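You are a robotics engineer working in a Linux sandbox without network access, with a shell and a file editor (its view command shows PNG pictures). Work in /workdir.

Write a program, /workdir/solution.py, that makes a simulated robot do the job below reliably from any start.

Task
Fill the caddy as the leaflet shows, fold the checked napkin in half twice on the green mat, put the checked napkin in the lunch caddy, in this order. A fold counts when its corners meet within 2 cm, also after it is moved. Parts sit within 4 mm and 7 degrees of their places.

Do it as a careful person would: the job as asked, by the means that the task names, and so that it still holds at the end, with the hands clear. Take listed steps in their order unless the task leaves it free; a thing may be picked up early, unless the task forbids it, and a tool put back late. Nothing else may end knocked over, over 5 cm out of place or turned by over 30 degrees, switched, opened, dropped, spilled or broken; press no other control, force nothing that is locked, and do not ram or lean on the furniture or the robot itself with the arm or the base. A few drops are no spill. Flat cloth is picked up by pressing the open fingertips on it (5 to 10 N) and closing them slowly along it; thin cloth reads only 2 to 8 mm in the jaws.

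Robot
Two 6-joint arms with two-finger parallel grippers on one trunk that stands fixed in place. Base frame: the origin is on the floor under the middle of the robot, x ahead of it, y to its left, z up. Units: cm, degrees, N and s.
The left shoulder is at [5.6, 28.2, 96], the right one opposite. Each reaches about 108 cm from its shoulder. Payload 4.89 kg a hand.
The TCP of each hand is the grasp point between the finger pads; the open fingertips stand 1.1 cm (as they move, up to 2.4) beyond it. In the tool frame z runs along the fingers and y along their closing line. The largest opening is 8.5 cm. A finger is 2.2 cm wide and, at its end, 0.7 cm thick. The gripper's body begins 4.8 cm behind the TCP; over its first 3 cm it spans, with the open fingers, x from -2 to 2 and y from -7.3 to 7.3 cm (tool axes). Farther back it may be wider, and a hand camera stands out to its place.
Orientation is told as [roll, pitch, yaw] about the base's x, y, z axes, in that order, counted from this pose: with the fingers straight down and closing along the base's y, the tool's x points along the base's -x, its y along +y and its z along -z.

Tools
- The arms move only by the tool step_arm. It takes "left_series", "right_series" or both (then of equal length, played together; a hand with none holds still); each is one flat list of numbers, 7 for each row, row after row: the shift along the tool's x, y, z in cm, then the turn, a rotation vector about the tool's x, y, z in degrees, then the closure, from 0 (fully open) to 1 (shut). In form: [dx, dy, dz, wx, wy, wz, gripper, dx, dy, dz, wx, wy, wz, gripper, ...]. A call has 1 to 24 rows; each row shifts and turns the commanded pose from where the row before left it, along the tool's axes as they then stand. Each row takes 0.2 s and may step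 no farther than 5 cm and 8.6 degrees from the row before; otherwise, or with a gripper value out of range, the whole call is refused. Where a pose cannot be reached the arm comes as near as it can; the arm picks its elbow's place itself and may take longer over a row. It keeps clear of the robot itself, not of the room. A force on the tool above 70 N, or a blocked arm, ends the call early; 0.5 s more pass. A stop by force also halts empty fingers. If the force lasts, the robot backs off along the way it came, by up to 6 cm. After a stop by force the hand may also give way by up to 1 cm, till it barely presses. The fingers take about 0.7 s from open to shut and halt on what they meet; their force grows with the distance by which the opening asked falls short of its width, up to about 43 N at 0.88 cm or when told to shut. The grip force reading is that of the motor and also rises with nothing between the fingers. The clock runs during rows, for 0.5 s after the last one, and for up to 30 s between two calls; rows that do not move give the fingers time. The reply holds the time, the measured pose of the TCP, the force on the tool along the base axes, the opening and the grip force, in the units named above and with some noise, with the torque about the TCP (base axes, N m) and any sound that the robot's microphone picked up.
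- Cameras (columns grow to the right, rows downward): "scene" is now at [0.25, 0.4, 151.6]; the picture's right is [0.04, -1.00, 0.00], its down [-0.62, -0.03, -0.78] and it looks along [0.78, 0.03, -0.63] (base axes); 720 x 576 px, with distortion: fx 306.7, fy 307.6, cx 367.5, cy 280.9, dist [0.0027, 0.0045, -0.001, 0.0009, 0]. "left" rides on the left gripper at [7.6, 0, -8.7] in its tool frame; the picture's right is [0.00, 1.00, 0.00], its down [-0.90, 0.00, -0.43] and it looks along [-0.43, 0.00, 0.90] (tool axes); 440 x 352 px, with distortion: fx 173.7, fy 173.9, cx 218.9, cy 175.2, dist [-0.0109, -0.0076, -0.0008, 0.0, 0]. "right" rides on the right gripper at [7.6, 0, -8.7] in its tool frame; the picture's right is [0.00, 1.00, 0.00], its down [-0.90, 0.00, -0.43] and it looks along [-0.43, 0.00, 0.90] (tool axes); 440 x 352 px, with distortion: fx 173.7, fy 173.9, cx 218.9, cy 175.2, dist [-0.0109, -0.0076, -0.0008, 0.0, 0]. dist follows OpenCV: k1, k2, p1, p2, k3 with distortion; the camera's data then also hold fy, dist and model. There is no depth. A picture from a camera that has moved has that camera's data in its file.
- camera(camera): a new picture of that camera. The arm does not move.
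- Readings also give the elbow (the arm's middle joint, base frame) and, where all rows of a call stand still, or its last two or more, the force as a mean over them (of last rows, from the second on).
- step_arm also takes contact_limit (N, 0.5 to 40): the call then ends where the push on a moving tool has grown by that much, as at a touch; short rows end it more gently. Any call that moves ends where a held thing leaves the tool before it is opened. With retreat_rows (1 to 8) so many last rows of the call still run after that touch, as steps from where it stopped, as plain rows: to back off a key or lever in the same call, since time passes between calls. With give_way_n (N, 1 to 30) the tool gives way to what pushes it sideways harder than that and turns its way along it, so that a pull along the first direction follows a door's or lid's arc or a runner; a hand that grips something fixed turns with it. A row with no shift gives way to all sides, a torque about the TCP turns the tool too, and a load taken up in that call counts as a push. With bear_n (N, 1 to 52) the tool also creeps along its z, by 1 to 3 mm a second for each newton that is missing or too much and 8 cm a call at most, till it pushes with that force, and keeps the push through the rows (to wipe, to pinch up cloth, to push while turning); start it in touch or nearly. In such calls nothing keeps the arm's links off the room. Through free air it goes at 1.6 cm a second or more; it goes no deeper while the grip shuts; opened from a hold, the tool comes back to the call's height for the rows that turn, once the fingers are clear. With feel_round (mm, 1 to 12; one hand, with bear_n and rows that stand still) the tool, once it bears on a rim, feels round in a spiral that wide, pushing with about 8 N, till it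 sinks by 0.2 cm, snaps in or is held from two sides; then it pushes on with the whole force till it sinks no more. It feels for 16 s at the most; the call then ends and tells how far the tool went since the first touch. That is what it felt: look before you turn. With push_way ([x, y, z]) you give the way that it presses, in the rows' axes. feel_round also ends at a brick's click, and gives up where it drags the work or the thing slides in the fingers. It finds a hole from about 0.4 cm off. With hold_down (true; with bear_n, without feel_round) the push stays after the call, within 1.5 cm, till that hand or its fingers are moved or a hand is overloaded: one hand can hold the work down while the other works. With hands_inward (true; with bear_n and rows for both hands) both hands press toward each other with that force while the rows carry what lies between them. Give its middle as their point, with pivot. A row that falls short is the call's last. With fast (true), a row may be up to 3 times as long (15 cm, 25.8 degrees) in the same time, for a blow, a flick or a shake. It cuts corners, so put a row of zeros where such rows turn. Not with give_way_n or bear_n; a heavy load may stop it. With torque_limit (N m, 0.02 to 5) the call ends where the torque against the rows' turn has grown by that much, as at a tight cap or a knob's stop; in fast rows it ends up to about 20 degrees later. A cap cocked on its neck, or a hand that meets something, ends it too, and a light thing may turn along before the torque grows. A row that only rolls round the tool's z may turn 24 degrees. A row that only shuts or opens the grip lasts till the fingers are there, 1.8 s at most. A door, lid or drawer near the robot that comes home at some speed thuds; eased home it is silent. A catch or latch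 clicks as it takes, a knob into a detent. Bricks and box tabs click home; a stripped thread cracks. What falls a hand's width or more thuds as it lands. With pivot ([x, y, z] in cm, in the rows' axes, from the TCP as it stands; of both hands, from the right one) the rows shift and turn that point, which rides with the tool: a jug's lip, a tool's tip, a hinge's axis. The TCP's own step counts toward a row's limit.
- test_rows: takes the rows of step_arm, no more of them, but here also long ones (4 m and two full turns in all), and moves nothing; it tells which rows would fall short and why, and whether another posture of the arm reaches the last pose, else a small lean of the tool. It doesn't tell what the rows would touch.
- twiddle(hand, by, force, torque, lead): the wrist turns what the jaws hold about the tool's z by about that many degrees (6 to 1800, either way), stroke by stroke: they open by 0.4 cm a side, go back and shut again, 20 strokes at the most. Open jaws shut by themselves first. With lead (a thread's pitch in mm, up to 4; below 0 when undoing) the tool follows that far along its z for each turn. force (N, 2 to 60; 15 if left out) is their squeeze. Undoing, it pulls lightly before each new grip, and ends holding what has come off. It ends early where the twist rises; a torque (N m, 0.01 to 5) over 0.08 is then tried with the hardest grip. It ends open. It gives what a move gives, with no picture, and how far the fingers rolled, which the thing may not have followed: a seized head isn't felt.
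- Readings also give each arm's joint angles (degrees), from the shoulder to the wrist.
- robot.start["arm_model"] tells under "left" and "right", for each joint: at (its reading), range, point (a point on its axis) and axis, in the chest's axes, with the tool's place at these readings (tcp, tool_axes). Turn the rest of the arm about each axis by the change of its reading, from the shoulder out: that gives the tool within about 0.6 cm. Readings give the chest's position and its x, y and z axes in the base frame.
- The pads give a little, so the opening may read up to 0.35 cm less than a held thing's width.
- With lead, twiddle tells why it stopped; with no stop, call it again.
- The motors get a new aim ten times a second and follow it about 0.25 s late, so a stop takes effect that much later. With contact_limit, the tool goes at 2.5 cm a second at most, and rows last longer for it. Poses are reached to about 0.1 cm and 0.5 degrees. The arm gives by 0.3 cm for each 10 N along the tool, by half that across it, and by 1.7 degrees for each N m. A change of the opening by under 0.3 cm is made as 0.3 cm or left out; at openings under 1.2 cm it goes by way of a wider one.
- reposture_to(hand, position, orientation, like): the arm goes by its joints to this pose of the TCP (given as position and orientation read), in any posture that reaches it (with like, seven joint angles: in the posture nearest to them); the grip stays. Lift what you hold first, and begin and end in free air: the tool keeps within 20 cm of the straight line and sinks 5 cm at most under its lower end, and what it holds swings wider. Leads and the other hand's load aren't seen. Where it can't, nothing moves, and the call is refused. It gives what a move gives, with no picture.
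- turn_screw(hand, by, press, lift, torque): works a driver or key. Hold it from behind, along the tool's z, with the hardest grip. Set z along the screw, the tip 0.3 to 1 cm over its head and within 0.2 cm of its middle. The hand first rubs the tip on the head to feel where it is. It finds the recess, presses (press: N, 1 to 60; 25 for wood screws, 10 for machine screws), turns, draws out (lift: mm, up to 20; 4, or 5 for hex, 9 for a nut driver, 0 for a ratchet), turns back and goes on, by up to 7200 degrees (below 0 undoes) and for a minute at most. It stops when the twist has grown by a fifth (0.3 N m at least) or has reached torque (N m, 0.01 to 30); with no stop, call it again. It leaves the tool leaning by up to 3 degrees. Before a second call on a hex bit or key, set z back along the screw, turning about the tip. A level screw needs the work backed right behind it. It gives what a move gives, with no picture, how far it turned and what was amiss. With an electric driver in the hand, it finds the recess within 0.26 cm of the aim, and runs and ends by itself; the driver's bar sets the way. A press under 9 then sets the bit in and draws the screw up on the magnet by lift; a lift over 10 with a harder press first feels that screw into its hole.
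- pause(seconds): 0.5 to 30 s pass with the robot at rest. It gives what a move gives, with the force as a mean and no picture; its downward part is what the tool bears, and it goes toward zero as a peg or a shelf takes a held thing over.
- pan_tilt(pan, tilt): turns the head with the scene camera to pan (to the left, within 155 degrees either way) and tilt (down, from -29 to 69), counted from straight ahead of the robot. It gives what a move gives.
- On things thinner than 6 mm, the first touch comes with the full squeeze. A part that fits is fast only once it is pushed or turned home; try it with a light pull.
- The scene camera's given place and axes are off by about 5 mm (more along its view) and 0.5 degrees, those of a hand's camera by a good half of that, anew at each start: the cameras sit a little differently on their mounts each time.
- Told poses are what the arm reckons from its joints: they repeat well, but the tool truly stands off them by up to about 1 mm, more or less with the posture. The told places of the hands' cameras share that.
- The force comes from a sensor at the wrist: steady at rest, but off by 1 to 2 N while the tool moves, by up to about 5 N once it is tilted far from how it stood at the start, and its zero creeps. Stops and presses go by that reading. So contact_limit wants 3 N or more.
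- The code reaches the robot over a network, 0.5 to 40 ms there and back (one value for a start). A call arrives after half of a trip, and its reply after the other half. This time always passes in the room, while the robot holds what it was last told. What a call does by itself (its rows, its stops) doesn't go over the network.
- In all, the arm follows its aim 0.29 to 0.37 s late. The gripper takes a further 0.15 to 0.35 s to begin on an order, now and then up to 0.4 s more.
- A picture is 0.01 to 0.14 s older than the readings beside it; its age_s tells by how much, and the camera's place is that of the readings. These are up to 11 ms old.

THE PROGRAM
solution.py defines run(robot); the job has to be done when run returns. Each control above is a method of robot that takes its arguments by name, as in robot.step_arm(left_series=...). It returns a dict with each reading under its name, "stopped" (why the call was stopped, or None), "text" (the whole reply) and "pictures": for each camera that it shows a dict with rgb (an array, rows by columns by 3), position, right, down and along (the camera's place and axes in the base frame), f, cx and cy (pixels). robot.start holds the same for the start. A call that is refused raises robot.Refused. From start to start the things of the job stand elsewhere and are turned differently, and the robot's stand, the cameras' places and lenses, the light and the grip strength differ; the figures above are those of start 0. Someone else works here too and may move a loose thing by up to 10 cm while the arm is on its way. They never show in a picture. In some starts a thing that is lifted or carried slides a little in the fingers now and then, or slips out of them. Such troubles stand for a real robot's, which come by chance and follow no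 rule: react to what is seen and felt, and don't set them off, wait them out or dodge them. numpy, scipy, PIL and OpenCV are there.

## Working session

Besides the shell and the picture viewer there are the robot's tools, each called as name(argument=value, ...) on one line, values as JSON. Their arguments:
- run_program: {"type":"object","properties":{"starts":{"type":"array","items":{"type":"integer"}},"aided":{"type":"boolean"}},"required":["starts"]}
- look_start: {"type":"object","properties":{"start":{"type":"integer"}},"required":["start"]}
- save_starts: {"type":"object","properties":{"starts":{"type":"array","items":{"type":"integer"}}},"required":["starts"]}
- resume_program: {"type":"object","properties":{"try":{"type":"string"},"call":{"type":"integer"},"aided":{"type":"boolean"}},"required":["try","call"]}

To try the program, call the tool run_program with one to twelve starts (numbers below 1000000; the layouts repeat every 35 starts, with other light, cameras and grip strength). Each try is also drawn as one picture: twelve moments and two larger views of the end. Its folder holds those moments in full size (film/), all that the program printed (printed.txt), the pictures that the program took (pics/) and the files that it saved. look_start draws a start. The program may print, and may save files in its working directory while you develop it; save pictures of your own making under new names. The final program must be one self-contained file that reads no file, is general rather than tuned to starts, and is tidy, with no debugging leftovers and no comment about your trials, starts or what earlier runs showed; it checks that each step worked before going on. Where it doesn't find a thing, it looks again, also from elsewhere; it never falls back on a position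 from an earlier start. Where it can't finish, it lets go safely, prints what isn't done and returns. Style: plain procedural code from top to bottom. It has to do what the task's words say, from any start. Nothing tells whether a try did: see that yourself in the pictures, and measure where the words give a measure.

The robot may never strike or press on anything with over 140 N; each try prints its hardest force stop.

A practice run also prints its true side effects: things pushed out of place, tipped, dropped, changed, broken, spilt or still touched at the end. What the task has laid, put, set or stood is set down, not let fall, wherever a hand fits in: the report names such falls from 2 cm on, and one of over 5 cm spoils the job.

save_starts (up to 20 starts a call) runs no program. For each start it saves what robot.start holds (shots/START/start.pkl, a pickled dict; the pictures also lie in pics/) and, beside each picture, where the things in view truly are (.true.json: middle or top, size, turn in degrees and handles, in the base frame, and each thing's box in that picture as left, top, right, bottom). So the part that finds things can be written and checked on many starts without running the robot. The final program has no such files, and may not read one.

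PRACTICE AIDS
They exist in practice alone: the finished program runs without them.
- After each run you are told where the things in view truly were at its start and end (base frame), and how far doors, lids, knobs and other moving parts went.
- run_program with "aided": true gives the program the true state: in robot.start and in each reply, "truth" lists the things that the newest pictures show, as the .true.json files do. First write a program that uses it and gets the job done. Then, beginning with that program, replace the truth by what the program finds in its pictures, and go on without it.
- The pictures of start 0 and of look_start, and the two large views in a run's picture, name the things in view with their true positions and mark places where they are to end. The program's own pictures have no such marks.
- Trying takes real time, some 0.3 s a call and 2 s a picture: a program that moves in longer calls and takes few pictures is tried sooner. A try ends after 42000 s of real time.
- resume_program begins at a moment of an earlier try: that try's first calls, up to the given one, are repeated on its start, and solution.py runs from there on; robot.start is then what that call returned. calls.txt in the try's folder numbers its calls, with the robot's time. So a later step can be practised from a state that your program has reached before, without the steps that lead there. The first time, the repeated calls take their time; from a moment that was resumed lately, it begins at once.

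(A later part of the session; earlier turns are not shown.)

```bash
cd /workdir; cat dev/x_cloth.py dev/x_fill.py dev/x_run.py
```

```text
def napkin(robot, cam='scene', name=None):
    tr = snap(robot, cam, name)['truth']
    tr = tr['things'] if isinstance(tr, dict) else tr
    for t in tr:
        if t['name'] == 'checked napkin':
            c = np.array(t['own_corners']); d = lambda i, j: round(float(np.linalg.norm(c[i] - c[j])), 1)
            print('  napkin', name, t['own_corners'], 'top', t['top_z'], 'open', t['lies_open'], 'pairs', d(0, 3), d(1, 2), 'all', max(d(i, j) for i in range(4) for j in range(4)))
            return np.array(t['own_corners'])

def together(robot, stops, step=3.0, width=None, rest=1, **options):
    ways = {h: path(h, s, step, width) for h, s in stops.items()}
    n = max(len(w) for w in ways.values()) + rest
    return play(robot, {h: w + w[-1:] * (n - len(w)) for h, w in ways.items()}, **options)

def pinch(robot, hand, xy, axes, width=4.0, force=7, rows=6, z=74.0, last=1.4, tag=None):
    tip = lambda h: np.r_[xy, z + h] - axes[:, 2] * tip_depth(width)
    move(robot, hand, [(tip(6), axes)], width=width)
    move(robot, hand, [(tip(0.8), axes)], step=2)
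    move(robot, hand, [(tip(-0.6), axes)], step=0.15, rest=0, contact_limit=4); dbg('touch', hand)
    p, A = state['aim'][hand]
    play(robot, {hand: [(p, A, closure(width))] * 2 + [(p, A, closure(w)) for w in np.linspace(width, last, rows + 1)[1:]] + [(p, A, 1.0)] * 2}, bear_n=force); dbg('pinched', hand)

def touch(robot, hand, xy, axes, width, z=74.0):
    tip = lambda h: np.r_[xy, z + h] - axes[:, 2] * tip_depth(width)
    move(robot, hand, [(tip(6), axes), (tip(0.8), axes)], width=width, step=3)
    move(robot, hand, [(tip(-0.6), axes)], step=0.15, rest=0, contact_limit=4); dbg('touch', hand)

def gather(robot, hands, width, force=7, rows=6, last=1.4):
    ways = {}
    for h in hands:
        p, A = state['aim'][h]
        ways[h] = [(p, A, closure(width))] * 2 + [(p, A, closure(w)) for w in np.linspace(width, last, rows + 1)[1:]] + [(p, A, 1.0)] * 2
    play(robot, ways, bear_n=force)
    for h in hands: dbg('pinched', h)

def lay(robot, tips, way, hang, lean=40, lean0=0, extra=3.0, z=74.0, low=1.2, n=16):
    """tips: hand -> (x, y) where the fingertips end."""
    way = np.r_[way, 0.0]
    axis = np.cross(way, UP)
    ways = {}
    for h, xy in tips.items():
        A = state['aim'][h][1]
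        stops = []
        for t in np.linspace(0, 1, n + 1):
            B = Rot.from_rotvec(axis * np.radians(-lean0 - (lean - lean0) * t)).as_matrix() @ A
            tip = np.r_[xy, z + low] - way * (hang + extra) * (1 - t) + UP * (hang + 0.7 - low) * (1 - t)
            stops.append((tip - B[:, 2] * 2.4, B))
        ways[h] = stops
    together(robot, {h: s[:1] for h, s in ways.items()}, step=1.5, rest=3)
    together(robot, {h: s[1:] for h, s in ways.items()}, step=1.5, rest=1)
    for h in tips: dbg('laid', h)

def let_go(robot, hands, way):
    way = np.r_[way, 0.0]
    play(robot, {h: [(*state['aim'][h], closure(1.6))] * 2 for h in hands})
    together(robot, {h: [(state['aim'][h][0] + way * 2.5 + UP * 1.0, None), (state['aim'][h][0] + way * 4 + UP * 8, None)] for h in hands}, step=1.2)

def lay2(robot, tips, way, hang, lean=40, lean0=15, extra=7.0, z=74.0, low=1.2, n=18, tag=None):
    """tips: hand -> (x, y) where the fingertips end."""
    way = np.r_[way, 0.0]
    axis = np.cross(way, UP)
    ways = {}
    for h, xy in tips.items():
        A = state['aim'][h][1]
        stops = []
        for t in np.linspace(0, 1, n + 1):
            B = Rot.from_rotvec(axis * np.radians(-lean0 - (lean - lean0) * t)).as_matrix() @ A
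            tip = np.r_[xy, z + low] - way * (hang + extra) * (1 - t) + UP * (hang + 0.7 - low) * (1 - t)
            stops.append((tip - B[:, 2] * 2.4, B))
        print('reach', h, min(reach_left(h, *s) for s in stops))
        ways[h] = stops
    sync(robot, {h: s[0] for h, s in ways.items()}, step=1.5, rest=2)
    together(robot, {h: s[1:] for h, s in ways.items()}, step=2.5, rest=1)
    for h in tips: dbg('laid', h)

def sync(robot, goals, step=1.5, rest=1):
    n = max(len(path(h, [g], step)) for h, g in goals.items())
    ways = {}
    for h, (q, Q) in goals.items():
        p, A = state['aim'][h]
        w = Rot.from_matrix(A.T @ Q).as_rotvec()
        ways[h] = [(p + (q - p) * t, A @ Rot.from_rotvec(w * t).as_matrix(), state['grip'][h]) for t in np.r_[np.arange(1, n + 1) / n, [1] * rest]]
    return play(robot, ways)

def spots(robot, cam, name):
    """Corners of the red and white outline seen by a hand camera, on the mat."""
    pic = robot.camera(camera=cam)['pictures'][cam]
    X, Y = np.meshgrid(np.arange(58, 100, 0.1), np.arange(0, 42, 0.1), indexing='ij')
    d = np.stack([X, Y, X * 0 + 74.4], -1) - pic['position']
    u = pic['cx'] + pic['f'] * (d @ pic['right']) / (d @ pic['along']); v = pic['cy'] + pic['fy'] * (d @ pic['down']) / (d @ pic['along'])
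    im = cv2.remap(pic['rgb'], u.astype(np.float32), v.astype(np.float32), cv2.INTER_LINEAR).astype(float)
    m = ((im[..., 0] > im[..., 1] * 1.0) & (im[..., 0] > 70)).astype(np.uint8)
    m = cv2.morphologyEx(m, cv2.MORPH_CLOSE, np.ones((5, 5))); m = cv2.morphologyEx(m, cv2.MORPH_OPEN, np.ones((15, 15)))
    n, lab, st, _ = cv2.connectedComponentsWithStats(m)
    m = lab == 1 + st[1:, 4].argmax()
    box = cv2.boxPoints(cv2.minAreaRect(np.c_[X[m], Y[m]].astype(np.float32)))
    print('  box', name, np.round(box, 1).tolist())
    return box.astype(float)

SIZE = {'cup': (2.7, 5.0), 'oil': (2.0, 9.7), 'salt': (1.56, 6.7), 'pepper': (1.56, 6.7), 'dill': (1.56, 6.7), 'match': (1.63, 7.6)}
HOLD = {'cup': 4.9, 'oil': 6.6, 'salt': 5.6, 'pepper': 5.6, 'dill': 5.6, 'match': 6.6}
STEPS = [('cup', 14, 7.38, 0), ('cup', 14, 0, 0), ('cup', 14, 7.38, 1), ('cup', 14, 0, 1), ('oil', 14, -7.38, 0),
         ('salt', 7.92, 8.08, 0), ('pepper', 7.92, 2.69, 0), ('dill', 7.92, -2.69, 0), ('match', 7.92, -8.08, 0)]

def kind_of(name):
    if 'shaker' in name or name in ('match safe', 'oil bottle', 'enamel cup'):
        for k in SIZE:
            if k in name: return k

def fill(robot):
    H = 'right'
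    cad = [np.array(t['top']) + [6.3, 0.0, 0] for t in things(robot.start) if t['name'] == 'lunch caddy' and 'top' in t][0]
    parts = [dict(kind=kind_of(t['name']), p=np.array(t['centre'][:2])) for t in things(robot.start) if kind_of(t['name']) and 'centre' in t]
    cx, cy = cad[:2]
    def update(r):
        seen = [t for t in things(r) if kind_of(t['name']) and t['centre'][2] < 74.1 + SIZE[kind_of(t['name'])][1] / 2]
        ch = False
        for t in seen:
            if all(np.linalg.norm(o['p'] - t['centre'][:2]) > 0.3 for o in parts):
                lost = [o for o in parts if o['kind'] == kind_of(t['name']) and all(np.linalg.norm(o['p'] - u['centre'][:2]) > 0.3 for u in seen)]
                if lost:
                    o = min(lost, key=lambda o: np.linalg.norm(o['p'] - t['centre'][:2]))
                    print('MOVED', state['reply']['time_s'], o, t, measured(H)[0]); o['p'] = np.array(t['centre'][:2]); ch = True
        for t in things(r):
            if t['name'] == 'lunch caddy' and 'top' in t and np.linalg.norm(np.array(t['top']) + [6.3, 0, 0] - cad) > 0.15:
                print('CADDY MOVED', state['reply']['time_s'], t); cad[:] = np.array(t['top']) + [6.3, 0, 0]
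        return ch
    together(robot, {'left': [([58, 50, 104], None)], 'right': [([55, -38, 104], None)]})
    update(snap(robot, 'scene', 's0'))
    views = [((-6, 0, 102), 5, 0), ((6, 0, 94), 18, 0), ((9, -7, 91), 25, -55), ((10, 0, 89), 38, 5), ((8, 6, 91), 25, 70),
             ((-5, 19, 97), 22, 45), ((-5, 21, 97), 25, -5), ((-3, -21, 97), 15, 30), ((-3, -21, 97), 20, -25)]
    for i, (d, tilt, hd) in enumerate(views):
        move(robot, H, [reachable(H, [cx + d[0], cy + d[1], d[2]], tilt, hd)], rest=2, step=4.5)
        update(snap(robot, H, f'v{i}'))
    placed = []
    for n, (kind, hx, hy, level) in enumerate(STEPS):
        rad, tall = SIZE[kind]
        for again in range(4):
            walls = [(cad[0] + x, cad[1] + y, 0.5, 78) for x in np.arange(-17, 4.5, 1) for y in (-10.8, 10.8)]
            walls += [(cad[0] - 17, cad[1] + y, 0.5, 78) for y in np.arange(-10, 11, 1)]
            goal = np.array([cad[0] + hx, cad[1] + hy + 0.03, 74.6 + 4.1 * level + HOLD[kind]])
            best = None
            for tilt in (20, 26, 32, 38):
                opts = []
                for hd in range(-50, 70, 5):
                    A = aim_axes(tilt, hd)
                    if min(reach_left(H, goal, A), reach_left(H, goal + UP * 11, A)) < 0.8: continue
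                    c = clearance(goal, A, 2 * rad + 0.9, walls + [q for q in placed if np.hypot(q[0] - goal[0], q[1] - goal[1]) > 1])
                    opts.append((min(c, 1.2) - abs(hd - 10) * 0.002, hd))
                if not opts: continue
                cp, hp = max(opts)
                for part in parts:
                    if part['kind'] != kind: continue
                    posts = walls + placed + [(*o['p'], SIZE[o['kind']][0], 74 + SIZE[o['kind']][1]) for o in parts if o is not part]
                    g = np.r_[part['p'], 74 + HOLD[kind]]
                    for hd in range(-80, 110, 5):
                        A = aim_axes(tilt, hd)
                        if min(reach_left(H, g, A), reach_left(H, g + UP * 11, A)) < 0.8: continue
                        c = clearance(g, A, min(2 * rad + 1.8, 8.5), posts)
                        sc = min(cp, c, 1.2) + 0.2 * min(c, 2) - abs(hd - hp) * 0.002 - tilt * 0.002
                        if best is None or sc > best[0]: best = (sc, tilt, hd, hp, part, g, c, cp)
            sc, tilt, hd, hp, part, g, c, cp = best
            print('plan', kind, tilt, hd, hp, g, round(c, 2), round(cp, 2))
            A, B = aim_axes(tilt, hd), aim_axes(tilt, hp)
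            move(robot, H, [(g + UP * 11, A)], width=min(2 * rad + 1.8, 8.5), rest=2, step=4.5)
            if update(snap(robot, H, f'pre{n}_{again}')): continue
            move(robot, H, [(g, A)], step=2, rest=2)
            if update(snap(robot, H, f'at{n}_{again}')):
                move(robot, H, [(g + UP * 11, A)]); continue
            break
        parts = [o for o in parts if o is not part]
        set_jaws(robot, H, 2 * rad - 0.7)
        def held(tag):
            r = snap(robot, H, f'{tag}{n}'); p = measured(H)[0]
            ts = [t for t in things(r) if kind_of(t['name']) == kind]
            t = min(ts, key=lambda t: np.linalg.norm(t['centre'] - p)) if ts else None
            d = np.array(t['centre']) - p + UP * (HOLD[kind] - tall / 2) if t else np.ones(3) * 99
            if np.linalg.norm(d) > 0.2 or t['tilt'] > 1: print('SLID', tag, n, np.round(d, 2), t, state['reply']['right_grip_width'], state['reply']['time_s'])
            return d
        move(robot, H, [(g + UP * 11, A)], step=2, rest=2)
        d = held('lift')
        top = goal.copy(); top[2] = max(g[2] + 11, goal[2] + 4)
        if np.linalg.norm(d) < 3:
            move(robot, H, [(top, B)], step=3, rest=2)
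            d = held('top')
        depth = 0.9 if level else 2.2
        if np.linalg.norm(d) < 3:
            goal -= d * (np.abs(d) > 0.15)
            move(robot, H, [(goal + UP * (depth + 0.8), B)], step=2, rest=2)
            d = held('over')
        if np.linalg.norm(d) >= 3:
            robot.pause(seconds=2); move(robot, H, [(measured(H)[0] * [1, 1, 0] + [-4, 0, 96], None)], width=8.5)
            print('LOST', [t for t in things(snap(robot, H, 'lost')) if kind_of(t['name']) == kind]); return None
        r = move(robot, H, [(goal - UP * 0.4, B)], step=0.25, rest=0, contact_limit=5)
        if measured(H)[0][2] - goal[2] > 0.3: dbg('SHORT', H)
        set_jaws(robot, H, 2 * rad + 0.9)
        move(robot, H, [(top, B)], step=2.5, rest=2)
        update(snap(robot, H, f'post{n}'))
        placed.append((cad[0] + hx, cad[1] + hy, rad, 74.6 + 4.1 * level + tall))
    move(robot, H, [([68, cy - 8, 98], aim_axes(10, 45))], width=8.5)
    return cad

def look(robot, centre, name, back=13, z=96):
    move(robot, 'right', [reachable('right', [centre[0] - back * 0.35, centre[1] - back * 0.3, z], 18, 50)], width=8.5, rest=2)
    return napkin(robot, 'right', name)

def halve(robot, ml, mr, W, splay, end_x, tag, extra):
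    u = (ml - mr) / np.linalg.norm(ml - mr)
    hd = np.degrees(np.arctan2(u[1], u[0]))
    L, R = aim_axes(splay[0], hd - 180), aim_axes(splay[1], hd)
    ml, mr = ml - 1.8 * u, mr + 1.8 * u
    move(robot, 'right', [(np.r_[mr - 3 * u, 84], R)], width=W)
    move(robot, 'left', [(np.r_[ml + 3 * u, 84], L)], width=W)
    touch(robot, 'left', ml, L, W); touch(robot, 'right', mr, R, W)
    gather(robot, ['left', 'right'], W, rows=5)
    napkin(robot, 'right', tag + 'p')
    lean = Rot.from_rotvec(np.radians(-20) * np.r_[u, 0]).as_matrix()
    sync(robot, {h: (state['aim'][h][0] + UP * 14.5, lean @ state['aim'][h][1]) for h in ('left', 'right')}, rest=2)
    napkin(robot, 'right', tag + 'h')
    return ml, mr

def run(robot):
    begin(robot)
    cad = fill(robot)
    if cad is None: return
    cx, cy = cad[:2]
    move(robot, 'left', [reachable('left', [88, cy + 42, 98], 20, 0)], rest=2)
    c = napkin(robot, 'left', 'n0')
    e = (c[0] - c[1])[:2]; yaw = np.degrees(np.arctan2(e[1], e[0])) - 90
    m = (c[0] + c[1])[:2] / 2; m += (c.mean(0)[:2] - m) / 15 * 2.5
    touch(robot, 'left', m, aim_axes(0, yaw), 8.5)
    napkin(robot, 'left', 'n1')
    p = state['aim']['left'][0]
    move(robot, 'left', [([cx - 15, cy + 31, p[2]], aim_axes())], step=1.5, bear_n=5)
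    p = state['aim']['left'][0]
    move(robot, 'left', [(p + [0, 0, 8], None), ([70, cy + 58, 92], aim_axes(0, -90))])
    c = look(robot, [cx - 2.5, cy + 31], 'n2')
    ml, mr = halve(robot, (c[0] + c[3])[:2] / 2, (c[1] + c[2])[:2] / 2, 4.5, (0, 12), 0, 'n3', 0)
    lay2(robot, {'left': [cx - 13, ml[1]], 'right': [cx - 13, mr[1]]}, [-1, 0], 13.2, lean=20, lean0=0, extra=5)
    let_go(robot, ['left', 'right'], [-1, 0])
    move(robot, 'left', [([70, cy + 58, 92], aim_axes(0, -90))], width=8.5)
    c = look(robot, [cx - 8, cy + 31], 'n4')
    move(robot, 'right', [([66, cy + 4, 92], aim_axes(10, 80))])
    touch(robot, 'left', c.mean(0)[:2] - [7, 0], aim_axes(), 8.5)
    p = state['aim']['left'][0]
    move(robot, 'left', [([cx - 2.5, cy + 28, p[2]], aim_axes(0, -90))], step=1.5, bear_n=5)
    p = state['aim']['left'][0]
    move(robot, 'left', [(p + [0, 0, 8], None), ([70, cy + 58, 92], aim_axes(0, -90))])
    c = look(robot, [cx - 2.5, cy + 28], 'n5')
    e = ((c[0] + c[3]) - (c[1] + c[2]))[:2]; e /= np.linalg.norm(e)
    mr = c.mean(0)[:2] + e * 0.3
    ml, mr = halve(robot, mr + np.array([-e[1], e[0]]) * 14.4, mr, 4.5, (12, 12), 0, 'n6', 0)
    lay2(robot, {'left': [cx - 13, ml[1]], 'right': [cx - 13, mr[1]]}, [-1, 0], 13.2, lean=20, lean0=0, extra=7)
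    let_go(robot, ['left', 'right'], [-1, 0])
    move(robot, 'left', [([70, cy + 58, 92], aim_axes(0, -90))], width=8.5)
    c = look(robot, [cx - 8, cy + 28], 'n7')
    mr = c.mean(0)[:2] + [-14.4 + 2.0, 0]
    ml, mr = halve(robot, mr + [0, 14.2], mr, 4.5, (12, 12), 0, 'n8', 0)
    sync(robot, {h: (state['aim'][h][0] + UP * 4, state['aim'][h][1]) for h in ('left', 'right')})
    d = np.r_[np.array([cx, cy]) - (ml + mr) / 2, 0]
    sync(robot, {h: (state['aim'][h][0] + d, state['aim'][h][1]) for h in ('left', 'right')}, step=2.5, rest=2)
    napkin(robot, 'right', 'n9')
    lay2(robot, {'left': [cx - 11.5, cy + 5.3], 'right': [cx - 11.5, cy - 5.3]}, [-1, 0], 12.5, z=74.6, lean=0, lean0=0, extra=1.0)
    napkin(robot, 'right', 'na')
    play(robot, {h: [(*state['aim'][h], closure(1.8))] * 2 for h in ('left', 'right')})
    together(robot, {h: [(state['aim'][h][0] + [-1, 0, 2], None), (state['aim'][h][0] + [-1, 0, 10], None)] for h in ('left', 'right')}, step=1.5)
    move(robot, 'left', [([66, cy + 40, 96], aim_axes(0, -45))], width=8.5)
    look(robot, [cx - 6, cy], 'nb', z=92)
```

```bash
cd /workdir; cat dev/fitdims.py dev/mont.py dev/ortho.py dev/crop.py
```

```text
import sys,pickle,numpy as np,cv2
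from scipy.spatial.transform import Rotation as Rot
from scipy.optimize import least_squares
from scipy.ndimage import map_coordinates, gaussian_filter1d
def proj(pic,P,m):
    R=np.array([pic['right'],pic['down'],pic['along']])
    d=((np.asarray(P,float)-pic['position'])@R.T-m[:3])@Rot.from_rotvec(np.radians(m[3:6])).as_matrix()
    x=d[...,0]/d[...,2];y=d[...,1]/d[...,2];k1,k2,p1,p2,k3=pic['dist'];r=x*x+y*y
    f=1+k1*r+k2*r*r+k3*r**3
    return np.stack([pic['cx']+pic['f']*(x*f+2*p1*x*y+p2*(r+2*x*x)),pic['cy']+pic['fy']*(y*f+p1*(r+2*y*y)+2*p2*x*y)],-1)
def edges(pic,uv,n,reach):
    o=np.arange(-reach-1.5,reach+1.51,0.25)
    q=(uv[:,None]+n[:,None]*o[None,:,None]).astype(np.float32)
    v=cv2.remap(pic['rgb'].astype(np.float32),q[...,0],q[...,1],cv2.INTER_CUBIC)
    g=np.linalg.norm(gaussian_filter1d(v,2.5,axis=1,order=1),axis=2)[:,6:-6];o=o[6:-6]
    i=np.clip(g.argmax(1),1,len(o)-2);k=np.arange(len(uv))
    a,b,c=g[k,i-1],g[k,i],g[k,i+1]
    off=o[i]+0.25*np.clip(0.5*(a-c)/np.minimum(a-2*b+c,-1e-6),-1,1)
    ok=(b>=a)&(b>=c)&(b>1.2)&(uv[:,0]>6)&(uv[:,0]<434)&(uv[:,1]>6)&(uv[:,1]<346)
    ok&=(uv[:,1]<195)|((abs(uv[:,0]-219)<52)&(uv[:,1]<280))
    return uv+n*off[:,None],ok
if __name__=='__main__':
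    run=sys.argv[1];C=np.array(eval(sys.argv[2]))
    pics=[pickle.load(open(f'{run}/c{i}.pkl','rb'))['pic'] for i in range(9)]
    H=np.array([[13.9,7.4,2.85],[13.9,0,2.85],[13.9,-7.4,2.1],[7.8,8.1,1.7],[7.8,2.7,1.7],[7.8,-2.7,1.7],[7.8,-8.1,1.7]])
    a=np.linspace(0,2*np.pi,40,endpoint=False)
    def model(x,da=0):
        H=x[7:].reshape(7,3)
        return np.concatenate([np.c_[C[0]+h[0]+h[2]*np.cos(a+da),C[1]+h[1]+h[2]*np.sin(a+da),a*0+x[6]] for h in H])
    x=np.r_[np.zeros(6),77,H.ravel()]
    for reach in (6,4,3,2,1.5,1.5):
        obs=[]
        for p in pics:
            uv=proj(p,model(x),x);t=proj(p,model(x,0.01),x)-uv;n=np.c_[t[:,1],-t[:,0]];n/=np.linalg.norm(n,axis=1)[:,None]
            e,ok=edges(p,uv,n,reach);obs.append((p,e,n,ok))
        def res(x): return np.concatenate([((proj(p,model(x),x)-e)*n).sum(1)[ok] for p,e,n,ok in obs])
        s=least_squares(res,x,loss='soft_l1',f_scale=0.3);x=s.x
        print(reach,len(s.fun),np.median(abs(s.fun)))
    np.set_printoptions(precision=3,suppress=True)
    print(x[:7]);print(x[7:].reshape(7,3))
    for p,e,n,ok in obs:
        f=lambda d:((proj(p,model(x)+d,x)-e)*n).sum(1)[ok]
        s=least_squares(f,np.zeros(3),loss='soft_l1',f_scale=0.3);print(ok.sum(),s.x,np.median(abs(s.fun)))
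    np.save(f'{run}/mount.npy',x[:6])
import sys,pickle
from PIL import Image
# mont.py out cols scale files...
out,cols,k=sys.argv[1],int(sys.argv[2]),float(sys.argv[3])
ims=[]
for f in sys.argv[4:]:
    if f.endswith('.pkl'): im=Image.fromarray(pickle.load(open(f,'rb'))['pic']['rgb'])
    else: im=Image.open(f).convert('RGB')
    if im.size==(440,352): im=im.rotate(180)
    ims.append(im.resize((int(im.width*k),int(im.height*k)),Image.LANCZOS))
w=max(i.width for i in ims);h=max(i.height for i in ims)
W=Image.new('RGB',(w*cols,h*((len(ims)+cols-1)//cols)))
for i,im in enumerate(ims): W.paste(im,((i%cols)*w,(i//cols)*h))
W.save(out)
import numpy as np,cv2,pickle,sys
def proj(pic,P):
    d=np.asarray(P,float)-pic['position']
    x=d@pic['right'];y=d@pic['down'];z=d@pic['along']
    x=x/z;y=y/z;k1,k2,p1,p2,k3=pic['dist'];r=x*x+y*y
    f=1+k1*r+k2*r*r+k3*r**3
    return np.stack([pic['cx']+pic['f']*(x*f+2*p1*x*y+p2*(r+2*x*x)),pic['cy']+pic['fy']*(y*f+p1*(r+2*y*y)+2*p2*x*y)],-1)
def ortho(pic,x0,x1,y0,y1,z,k):
    X,Y=np.meshgrid(np.arange(x1,x0,-1/k),np.arange(y1,y0,-1/k),indexing='ij')
    uv=proj(pic,np.stack([X,Y,X*0+z],-1)).astype(np.float32)
    return cv2.remap(pic['rgb'],uv[...,0],uv[...,1],cv2.INTER_CUBIC)
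import sys
from PIL import Image
p,x0,y0,x1,y1,k,o=sys.argv[1],*map(int,sys.argv[2:7]),sys.argv[7]
im=Image.open(p).crop((x0,y0,x1,y1)); im.resize((im.width*k,im.height*k),Image.LANCZOS).save(o)
```

```bash
cd /workdir; for s in 4 1; do echo == $s; cut -c1-260 runs/013_start$s/printed.txt; done
```

```text
== 4
plan cup 26 10 10 [74.  15.4 78.9] 2.44 1.2
plan cup 26 50 50 [81.5  4.  78.9] 2.03 1.12
plan cup 32 10 10 [ 72.  -32.6  78.9] 3.72 1.2
plan cup 26 15 50 [ 86.  -39.5  78.9] 0.96 1.12
plan oil 20 35 35 [ 87.8 -32.4  80.6] 3.19 1.15
plan salt 20 10 10 [71.6  4.7 79.6] 3.02 1.2
plan pepper 26 25 25 [94.   5.6 79.6] 2.94 0.61
plan dill 20 40 40 [83.7 11.2 79.6] 7.61 0.66
plan match 20 55 55 [ 79.6 -38.7  80.6] 11.31 0.93
  napkin n0 [[82.0, 43.8, 74.2], [82.0, 14.0, 74.0], [112.0, 13.9, 74.0], [112.0, 44.0, 74.0]] top 74.4 open 1.0 pairs 30.0 30.0 all 42.4
touch t=217.8 left p=[84.54 28.91 75.24] err=[0. 0. 0.] rot=[0. 0. 0.] F=[-0.3, -0.4, 1.9] w=8.53 gf=1.1 stop=stopped in row 8 (left hand): the force on the tool changed 
  napkin n1 [[82.0, 43.8, 74.2], [82.0, 14.0, 74.0], [112.0, 13.9, 74.0], [112.0, 44.0, 74.0]] top 74.4 open 1.0 pairs 30.0 30.0 all 42.4
  napkin n2 [[67.8, 32.9, 74.2], [68.0, 3.2, 74.0], [98.0, 3.2, 74.0], [97.8, 33.2, 74.0]] top 74.4 open 1.0 pairs 30.0 30.0 all 42.4
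touch t=236.1 left p=[82.86 31.29 76.32] err=[0. 0. 0.] rot=[0. 0. 0.] F=[-0.3, -0.7, 1.2] w=4.52 gf=0.1 stop=stopped in row 8 (left hand): the force on the tool changed 
touch t=239.8 right p=[82.93  4.67 76.37] err=[0. 0. 0.] rot=[0. 0. 0.] F=[-1.0, -0.5, 1.6] w=4.52 gf=0.0 stop=stopped in row 8 (right hand): the force on the tool changed
pinched t=244.3 left p=[82.91 31.24 76.54] err=[0. 0. 0.] rot=[0. 0. 0.] F=[0.8, 0.4, 6.0] w=0.15 gf=45.5 stop=None
pinched t=244.3 right p=[82.93  4.72 76.57] err=[0. 0. 0.] rot=[0. 0. 0.] F=[-2.5, -0.2, 7.3] w=0.0 gf=36.1 stop=None
  napkin n3p [[70.5, 33.0, 74.2], [70.9, 3.1, 74.0], [95.5, 3.1, 74.0], [95.6, 33.1, 74.0]] top 75.3 open 0.84 pairs 25.1 24.6 all 39.0
  napkin n3h [[83.0, 37.7, 77.8], [70.0, 13.9, 74.0], [94.8, 11.9, 74.0], [83.2, 36.6, 77.5]] top 89.6 open 0.52 pairs 1.2 24.9 all 28.6
reach left 14.409011730126949
reach right 4.46980257556217
laid t=253.8 left p=[70.97 31.23 77.04] err=[ 0.   -0.01 -0.01] rot=[ 0. -0. -0.] F=[-1.7, 0.4, 0.6] w=0.15 gf=44.9 stop=None
laid t=253.8 right p=[71.11  4.42 77.01] err=[ 0.1  -0.06  0.  ] rot=[-0.3 -0.2  0.1] F=[-2.3, -1.0, -0.7] w=0.0 gf=36.6 stop=None
  napkin n4 [[80.7, 39.6, 76.9], [72.2, 15.0, 74.0], [95.4, 16.1, 74.0], [85.1, 33.0, 75.9]] top 79.3 open 0.47 pairs 8.0 23.2 all 27.9
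touch t=270.7 left p=[76.38 25.87 75.25] err=[0. 0. 0.] rot=[0. 0. 0.] F=[-0.2, -0.5, 1.7] w=8.53 gf=0.5 stop=stopped in row 8 (left hand): the force on the tool changed 
  napkin n5 [[96.7, 11.2, 76.4], [71.7, 18.3, 75.2], [76.8, -1.7, 77.1], [91.2, 7.2, 75.2]] top 79.1 open 0.45 pairs 6.9 20.7 all 26.0
touch t=288.1 left p=[83.86 21.81 76.37] err=[0. 0. 0.] rot=[0. 0. 0.] F=[0.0, -0.5, 1.1] w=4.52 gf=0.4 stop=stopped in row 8 (left hand): the force on the tool changed 
touch t=291.6 right p=[84.41  9.96 76.44] err=[0. 0. 0.] rot=[0. 0. 0.] F=[-1.5, -0.6, 2.0] w=4.52 gf=0.4 stop=stopped in row 7 (right hand): the force on the tool changed
pinched t=296.8 left p=[83.85 21.84 76.59] err=[0. 0. 0.] rot=[0. 0. 0.] F=[-1.6, 1.2, 6.8] w=0.0 gf=36.0 stop=None
pinched t=296.8 right p=[84.48 10.01 76.65] err=[0. 0. 0.] rot=[0. 0. 0.] F=[0.5, -0.5, 7.4] w=0.2 gf=45.2 stop=None
  napkin n6p [[94.7, 8.7, 74.8], [73.3, 16.9, 74.9], [76.2, -1.7, 77.2], [88.2, 6.7, 74.0]] top 77.2 open 0.36 pairs 6.8 19.0 all 22.9
  napkin n6h [[89.7, 8.4, 78.7], [84.8, 17.2, 76.8], [86.8, -1.1, 77.7], [88.4, 6.9, 86.1]] top 89.9 open 0.13 pairs 7.7 18.4 all 18.4
reach left 11.981311150490356
reach right 0.030947461968935386
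laid t=306.8 left p=[70.98 21.73 77.02] err=[ 0.01 -0.09  0.03] rot=[0.1 0.  0.2] F=[-1.2, -0.1, 0.4] w=0.0 gf=36.1 stop=None
laid t=306.8 right p=[71.06 10.08 77.  ] err=[ 0.05  0.04 -0.  ] rot=[ 0.2  0.2 -0.3] F=[-1.8, -1.0, 0.1] w=0.2 gf=44.5 stop=None
  napkin n7 [[83.7, 9.0, 76.9], [83.5, 18.9, 74.1], [82.4, -1.7, 74.0], [76.5, 6.7, 74.9]] top 78.4 open 0.27 pairs 7.8 20.6 all 20.6
touch t=323.5 left p=[69.15 21.02 76.36] err=[0. 0. 0.] rot=[0. 0. 0.] F=[-0.7, 0.0, 1.1] w=4.52 gf=0.1 stop=stopped in row 7 (left hand): the force on the tool changed 
touch t=327.2 right p=[69.16  9.63 76.38] err=[0. 0. 0.] rot=[0. 0. 0.] F=[-1.4, -0.9, 0.7] w=4.52 gf=0.1 stop=stopped in row 8 (right hand): the force on the tool changed
pinched t=330.4 left p=[69.08 21.02 76.6 ] err=[0. 0. 0.] rot=[0. 0. 0.] F=[-1.9, 0.2, 7.2] w=0.0 gf=36.2 stop=None
pinched t=330.4 right p=[69.29  9.7  76.57] err=[0. 0. 0.] rot=[0. 0. 0.] F=[0.4, -0.4, 6.4] w=0.0 gf=33.6 stop=None
  napkin n8p [[81.6, 8.7, 76.8], [82.0, 18.7, 74.2], [80.4, -1.7, 74.0], [74.0, 6.4, 74.9]] top 79.2 open 0.27 pairs 8.2 20.5 all 20.5
  napkin n8h [[81.6, 8.6, 76.9], [82.0, 18.7, 74.2], [80.4, -1.7, 74.0], [74.1, 6.3, 75.0]] top 78.7 open 0.27 pairs 8.1 20.5 all 20.5
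  napkin n9 [[81.6, 8.6, 76.9], [82.0, 18.7, 74.2], [80.4, -1.7, 74.0], [74.1, 6.3, 75.0]] top 78.7 open 0.27 pairs 8.1 20.5 all 20.5
reach left 5.8328386851911205
reach right 16.13425728529029
laid t=345.0 left p=[73.27 -7.21 78.05] err=[0.06 0.   0.04] rot=[0. 0. 0.] F=[-0.9, -0.1, 0.2] w=0.0 gf=36.5 stop=None
laid t=345.0 right p=[ 73.17 -18.84  78.16] err=[-0.04 -0.02  0.16] rot=[-0.4 -0.3  0. ] F=[-1.5, -0.7, 0.1] w=0.0 gf=34.0 stop=None
  napkin na [[81.6, 8.6, 76.9], [82.0, 18.7, 74.2], [80.4, -1.7, 74.0], [74.1, 6.3, 75.0]] top 78.7 open 0.27 pairs 8.1 20.5 all 20.5
  napkin nb [[81.6, 8.6, 76.9], [82.0, 18.7, 74.2], [80.4, -1.7, 74.0], [74.1, 6.3, 75.0]] top 78.7 open 0.27 pairs 8.1 20.5 all 20.5
== 1
plan cup 20 20 10 [68.5 12.1 78.9] 1.98 1.2
plan cup 20 55 45 [75.5  3.4 78.9] 1.73 1.12
plan cup 20 -35 10 [ 73.9 -30.6  78.9] 2.04 1.2
plan cup 26 105 50 [ 82.  -39.   78.9] 1.97 1.12
plan oil 20 35 35 [ 80.8 -32.1  80.6] 3.19 1.15
plan salt 20 55 10 [66.3  2.8 79.6] 2.0 1.2
plan pepper 20 25 25 [88.1  6.2 79.6] 3.68 0.62
plan dill 20 40 40 [74.7 10.6 79.6] 7.28 0.66
plan match 20 55 55 [ 73.4 -38.5  80.6] 11.11 0.93
  napkin n0 [[82.1, 38.9, 74.2], [83.2, 9.0, 74.0], [113.2, 10.1, 74.0], [112.0, 40.1, 74.0]] top 74.4 open 1.0 pairs 29.9 30.0 all 42.4
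touch t=223.0 left p=[85.13 24.1  75.31] err=[0. 0. 0.] rot=[0. 0. 0.] F=[0.1, -0.3, 1.1] w=8.51 gf=0.2 stop=stopped in row 8 (left hand): the force on the tool changed 
  napkin n1 [[82.1, 38.8, 74.2], [83.2, 9.0, 74.0], [113.2, 10.1, 74.0], [112.0, 40.1, 74.0]] top 74.4 open 1.0 pairs 29.9 30.0 all 42.4
  napkin n2 [[63.0, 32.8, 74.2], [63.1, 2.9, 74.0], [93.1, 3.0, 74.0], [93.0, 33.1, 74.0]] top 74.4 open 1.0 pairs 30.0 30.0 all 42.5
touch t=241.3 left p=[77.91 31.17 76.37] err=[0. 0. 0.] rot=[0. 0. 0.] F=[-0.6, -0.2, 1.1] w=4.51 gf=0.5 stop=stopped in row 6 (left hand): the force on the tool changed 
touch t=245.1 right p=[78.25  4.44 76.45] err=[0. 0. 0.] rot=[0. 0. 0.] F=[0.4, 0.0, 0.6] w=4.51 gf=0.7 stop=stopped in row 8 (right hand): the force on the tool changed
pinched t=250.0 left p=[77.96 31.16 76.58] err=[0. 0. 0.] rot=[0. 0. 0.] F=[0.5, 0.3, 5.2] w=0.17 gf=21.1 stop=None
pinched t=250.0 right p=[78.28  4.54 76.66] err=[0. 0. 0.] rot=[0. 0. 0.] F=[-1.5, -0.3, 8.3] w=0.03 gf=20.7 stop=None
  napkin n3p [[65.4, 33.0, 74.2], [65.6, 3.0, 74.0], [90.2, 2.8, 74.0], [90.7, 32.8, 74.0]] top 75.2 open 0.87 pairs 25.3 24.6 all 39.1
STOP 251.2 stopped in row 4 (right hand): the held thing left the tool; the commanded pose is now the measured one
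  napkin n3h [[67.0, 34.6, 74.1], [65.0, 4.7, 74.0], [90.4, 4.1, 74.0], [89.3, 34.0, 74.0]] top 80.0 open 0.82 pairs 22.3 25.4 all 38.4
reach left 13.440294622254626
reach right 4.088262151303354
laid t=258.4 left p=[66.3  31.19 77.38] err=[-0.11  0.05  0.04] rot=[ 0.2  0.3 -0.1] F=[1.0, 0.1, 0.6] w=0.17 gf=20.8 stop=None
laid t=258.4 right p=[66.43  4.27 77.35] err=[-0.01  0.04  0.06] rot=[-0.1  0.1  0. ] F=[0.5, 0.0, -0.2] w=0.0 gf=17.3 stop=None
  napkin n4 [[76.1, 40.4, 74.0], [67.5, 14.9, 74.0], [90.7, 12.9, 74.0], [77.1, 38.6, 74.5]] top 76.5 open 0.51 pairs 2.1 23.3 all 31.1
touch t=275.0 left p=[70.79 26.7  75.31] err=[0. 0. 0.] rot=[0. 0. 0.] F=[-0.5, -0.6, 0.9] w=8.51 gf=0.0 stop=stopped in row 8 (left hand): the force on the tool changed 
  napkin n5 [[91.8, 9.8, 74.0], [65.3, 13.9, 74.0], [78.9, -1.7, 74.1], [89.7, 8.8, 74.5]] top 79.8 open 0.41 pairs 2.4 20.7 all 26.8
touch t=292.4 left p=[79.38 20.68 76.44] err=[0. 0. 0.] rot=[0. 0. 0.] F=[0.4, 0.0, 0.9] w=4.51 gf=0.1 stop=stopped in row 6 (left hand): the force on the tool changed 
touch t=296.0 right p=[81.39  9.13 76.46] err=[0. 0. 0.] rot=[0. 0. 0.] F=[0.4, 0.3, 0.7] w=4.56 gf=0.0 stop=stopped in row 7 (right hand): the force on the tool changed
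STOP 298.2 stopped in row 4 (left hand): the held thing left the tool; the commanded pose is now the measured one
pinched t=298.2 left p=[79.4  20.64 76.61] err=[0. 0. 0.] rot=[0. 0. 0.] F=[0.6, -0.5, 0.4] w=3.25 gf=0.1 stop=stopped in row 4 (left hand): the held thing left the tool; 
pinched t=298.2 right p=[81.28  9.22 76.63] err=[0. 0. 0.] rot=[0. 0. 0.] F=[0.5, 0.0, 0.7] w=3.0 gf=0.4 stop=stopped in row 4 (left hand): the held thing left the tool; 
  napkin n6p [[91.0, 8.9, 74.0], [65.5, 13.8, 74.0], [79.2, -1.4, 74.3], [88.3, 8.5, 75.4]] top 77.1 open 0.41 pairs 3.1 20.5 all 26.0
  napkin n6h [[91.4, 6.3, 74.0], [70.9, 14.8, 74.0], [87.5, 1.4, 78.0], [88.0, 4.2, 85.0]] top 91.5 open 0.28 pairs 11.7 21.7 all 22.9
reach left 16.711146884751287
reach right 4.558541037112292
laid t=307.8 left p=[66.04 20.53 76.91] err=[ 0.12  0.02 -0.07] rot=[-0.2 -0.2  0.1] F=[1.8, -0.9, 1.0] w=0.0 gf=17.0 stop=None
laid t=307.8 right p=[66.09  8.93 76.92] err=[ 0.    0.02 -0.12] rot=[-0.1 -0.   0.1] F=[1.1, 0.3, -0.3] w=0.17 gf=20.7 stop=None
  napkin n7 [[88.3, 10.6, 75.2], [68.7, 11.4, 74.0], [76.8, -1.7, 75.5], [72.9, 3.0, 76.9]] top 79.3 open 0.26 pairs 17.3 15.5 all 19.7
touch t=325.4 left p=[64.37 18.72 76.44] err=[0. 0. 0.] rot=[0. 0. 0.] F=[-0.4, -0.7, 1.1] w=4.51 gf=0.1 stop=stopped in row 6 (left hand): the force on the tool changed 
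touch t=328.9 right p=[64.28  7.14 76.45] err=[0. 0. 0.] rot=[0. 0. 0.] F=[-0.1, -0.2, 1.0] w=4.51 gf=0.0 stop=stopped in row 7 (right hand): the force on the tool changed
pinched t=338.6 left p=[64.34 18.76 76.64] err=[0. 0. 0.] rot=[0. 0. 0.] F=[-1.3, 1.5, 7.9] w=0.0 gf=17.3 stop=None
pinched t=338.6 right p=[64.39  7.23 76.64] err=[0. 0. 0.] rot=[0. 0. 0.] F=[1.7, -0.9, 7.0] w=0.17 gf=20.8 stop=None
  napkin n8p [[86.9, 11.3, 74.8], [67.2, 10.8, 74.0], [75.8, -1.7, 74.0], [68.8, 2.3, 76.1]] top 78.7 open 0.28 pairs 20.3 15.2 all 20.3
  napkin n8h [[78.8, 13.4, 74.0], [56.3, 13.0, 73.7], [63.8, -1.7, 77.0], [67.8, 2.9, 83.3]] top 89.2 open 0.26 pairs 17.8 16.8 all 22.5
  napkin n9 [[80.3, -5.4, 74.6], [71.0, -17.6, 74.6], [84.3, -27.4, 81.1], [85.6, -22.3, 87.5]] top 93.3 open 0.23 pairs 21.9 17.8 all 23.3
reach left 10.211555479497974
reach right 20.98779437379695
laid t=353.1 left p=[68.28 -7.18 77.86] err=[ 0.09  0.03 -0.15] rot=[-0.4  0.1 -0.1] F=[1.0, -0.4, 0.0] w=0.0 gf=17.3 stop=None
laid t=353.1 right p=[ 68.22 -18.91  78.15] err=[ 0.02 -0.11  0.14] rot=[0. 0. 0.] F=[0.6, 0.2, -0.1] w=0.17 gf=20.4 stop=None
  napkin na [[80.7, -5.2, 74.6], [70.0, -17.3, 74.6], [76.3, -28.8, 77.1], [74.5, -22.4, 79.0]] top 79.5 open 0.25 pairs 18.8 13.3 all 24.1
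  napkin nb [[80.7, -5.2, 74.6], [70.0, -17.3, 74.6], [76.4, -28.5, 76.2], [74.6, -22.5, 79.1]] top 79.4 open 0.25 pairs 18.9 13.0 all 23.7
```

```bash
cd /workdir; for s in 11 18; do echo == $s; cut -c1-420 runs/013_start$s/printed.txt; done; ls runs/013_start4 | head -100
```

```text
== 11
plan cup 20 10 10 [70.3  4.8 78.9] 2.79 1.2
STOP 35.2 stopped in row 6 (right hand): the held thing left the tool; the commanded pose is now the measured one
SLID lift 0 [ -0.35   2.63 -10.59] {'name': 'enamel cup', 'centre': [69.9, 7.4, 76.5], 'size': [5.4, 5.4, 5.0], 'yaw': -111.0, 'tilt': 0, 'foot_top_z': [74.0, 79.0]} 4.76 35.2
LOST [{'name': 'enamel cup', 'centre': [69.9, 7.4, 76.5], 'size': [5.4, 5.4, 5.0], 'yaw': -111.0, 'tilt': 0, 'foot_top_z': [74.0, 79.0]}, {'name': 'enamel cup', 'centre': [77.6, -6.6, 76.5], 'size': [5.4, 5.4, 5.0], 'yaw': -80.0, 'tilt': 0, 'foot_top_z': [74.0, 79.0]}, {'name': 'enamel cup', 'centre': [67.7, -42.7, 76.5], 'size': [5.4, 5.4, 5.0], 'yaw': -69.0, 'tilt': 0, 'foot_top_z': [74.0, 79.0]}, {'name': 'enamel 
== 18
plan cup 26 10 10 [68.  21.3 78.9] 2.83 1.2
plan cup 20 40 45 [ 80.6 -29.   78.9] 1.98 1.12
plan cup 32 35 10 [79.2 13.8 78.9] 1.34 1.2
plan cup 20 55 45 [ 71.  -19.5  78.9] 1.56 1.12
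STOP 97.5 stopped in row 5 (right hand): the held thing left the tool; the commanded pose is now the measured one
SLID lift 3 [-0.91  0.51 -8.71] {'name': 'enamel cup', 'centre': [70.2, -19.0, 76.6], 'size': [5.4, 5.4, 5.0], 'yaw': -97.0, 'tilt': 3, 'foot_top_z': [73.9, 79.3]} 4.77 97.5
LOST [{'name': 'enamel cup', 'centre': [94.5, 4.4, 77.1], 'size': [5.4, 5.4, 5.0], 'yaw': -89.0, 'tilt': 0, 'foot_top_z': [74.6, 79.6]}, {'name': 'enamel cup', 'centre': [94.5, 4.5, 81.2], 'size': [5.4, 5.4, 5.0], 'yaw': -109.0, 'tilt': 0, 'foot_top_z': [78.7, 83.7]}, {'name': 'enamel cup', 'centre': [70.3, -18.8, 76.5], 'size': [5.4, 5.4, 5.0], 'yaw': -108.0, 'tilt': 0, 'foot_top_z': [74.0, 79.0]}, {'name': 'enamel 
at0_0.pkl
at1_0.pkl
at2_0.pkl
at3_0.pkl
at4_0.pkl
at5_0.pkl
at6_0.pkl
at7_0.pkl
at8_0.pkl
calls.txt
film
film.png
lift0.pkl
lift1.pkl
lift2.pkl
lift3.pkl
lift4.pkl
lift5.pkl
lift6.pkl
lift7.pkl
lift8.pkl
n0.pkl
n1.pkl
n2.pkl
n3h.pkl
n3p.pkl
n4.pkl
n5.pkl
n6h.pkl
n6p.pkl
n7.pkl
n8h.pkl
n8p.pkl
n9.pkl
na.pkl
nb.pkl
over0.pkl
over1.pkl
over2.pkl
over3.pkl
over4.pkl
over5.pkl
over6.pkl
over7.pkl
over8.pkl
pics
post0.pkl
post1.pkl
post2.pkl
post3.pkl
post4.pkl
post5.pkl
post6.pkl
post7.pkl
post8.pkl
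pre0_0.pkl
pre1_0.pkl
pre2_0.pkl
pre3_0.pkl
pre4_0.pkl
pre5_0.pkl
pre6_0.pkl
pre7_0.pkl
pre8_0.pkl
printed.txt
s0.pkl
solution.py
top0.pkl
top1.pkl
top2.pkl
top3.pkl
top4.pkl
top5.pkl
top6.pkl
top7.pkl
top8.pkl
v0.pkl
v1.pkl
v2.pkl
v3.pkl
v4.pkl
v5.pkl
v6.pkl
v7.pkl
v8.pkl
```

```bash
cd /workdir; python dev/mont.py dev/a.png 3 1.3 runs/013_start4/n2.pkl runs/013_start4/n3p.pkl runs/013_start4/n3h.pkl runs/013_start1/n2.pkl runs/013_start1/n3p.pkl runs/013_start1/n3h.pkl; cat runs/013_start4/calls.txt | sed -n 175,215p | cut -c1-200
```

```text
175 247.3 s camera
176 249.4 s step_arm
177 253.8 s step_arm
178 255.5 s step_arm
179 258.1 s step_arm
180 260.1 s step_arm
181 262.7 s step_arm
182 262.7 s camera
183 265.0 s step_arm
184 268.6 s step_arm
185 270.7 s step_arm
186 273.9 s step_arm
187 277.4 s step_arm
188 279.8 s step_arm
189 279.8 s camera
190 281.8 s step_arm
191 284.3 s step_arm
192 285.9 s step_arm
193 288.1 s step_arm
194 289.7 s step_arm
195 291.6 s step_arm
196 296.8 s step_arm
197 296.9 s camera
198 299.9 s step_arm
199 299.9 s camera
200 302.1 s step_arm
201 306.8 s step_arm
202 308.2 s step_arm
203 310.8 s step_arm
204 313.0 s step_arm
205 315.7 s step_arm
206 315.7 s camera
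207 317.7 s step_arm
208 319.9 s step_arm
209 321.6 s step_arm
210 323.5 s step_arm
211 325.1 s step_arm
212 327.2 s step_arm
213 330.4 s step_arm
214 330.4 s camera
215 333.5 s step_arm
```

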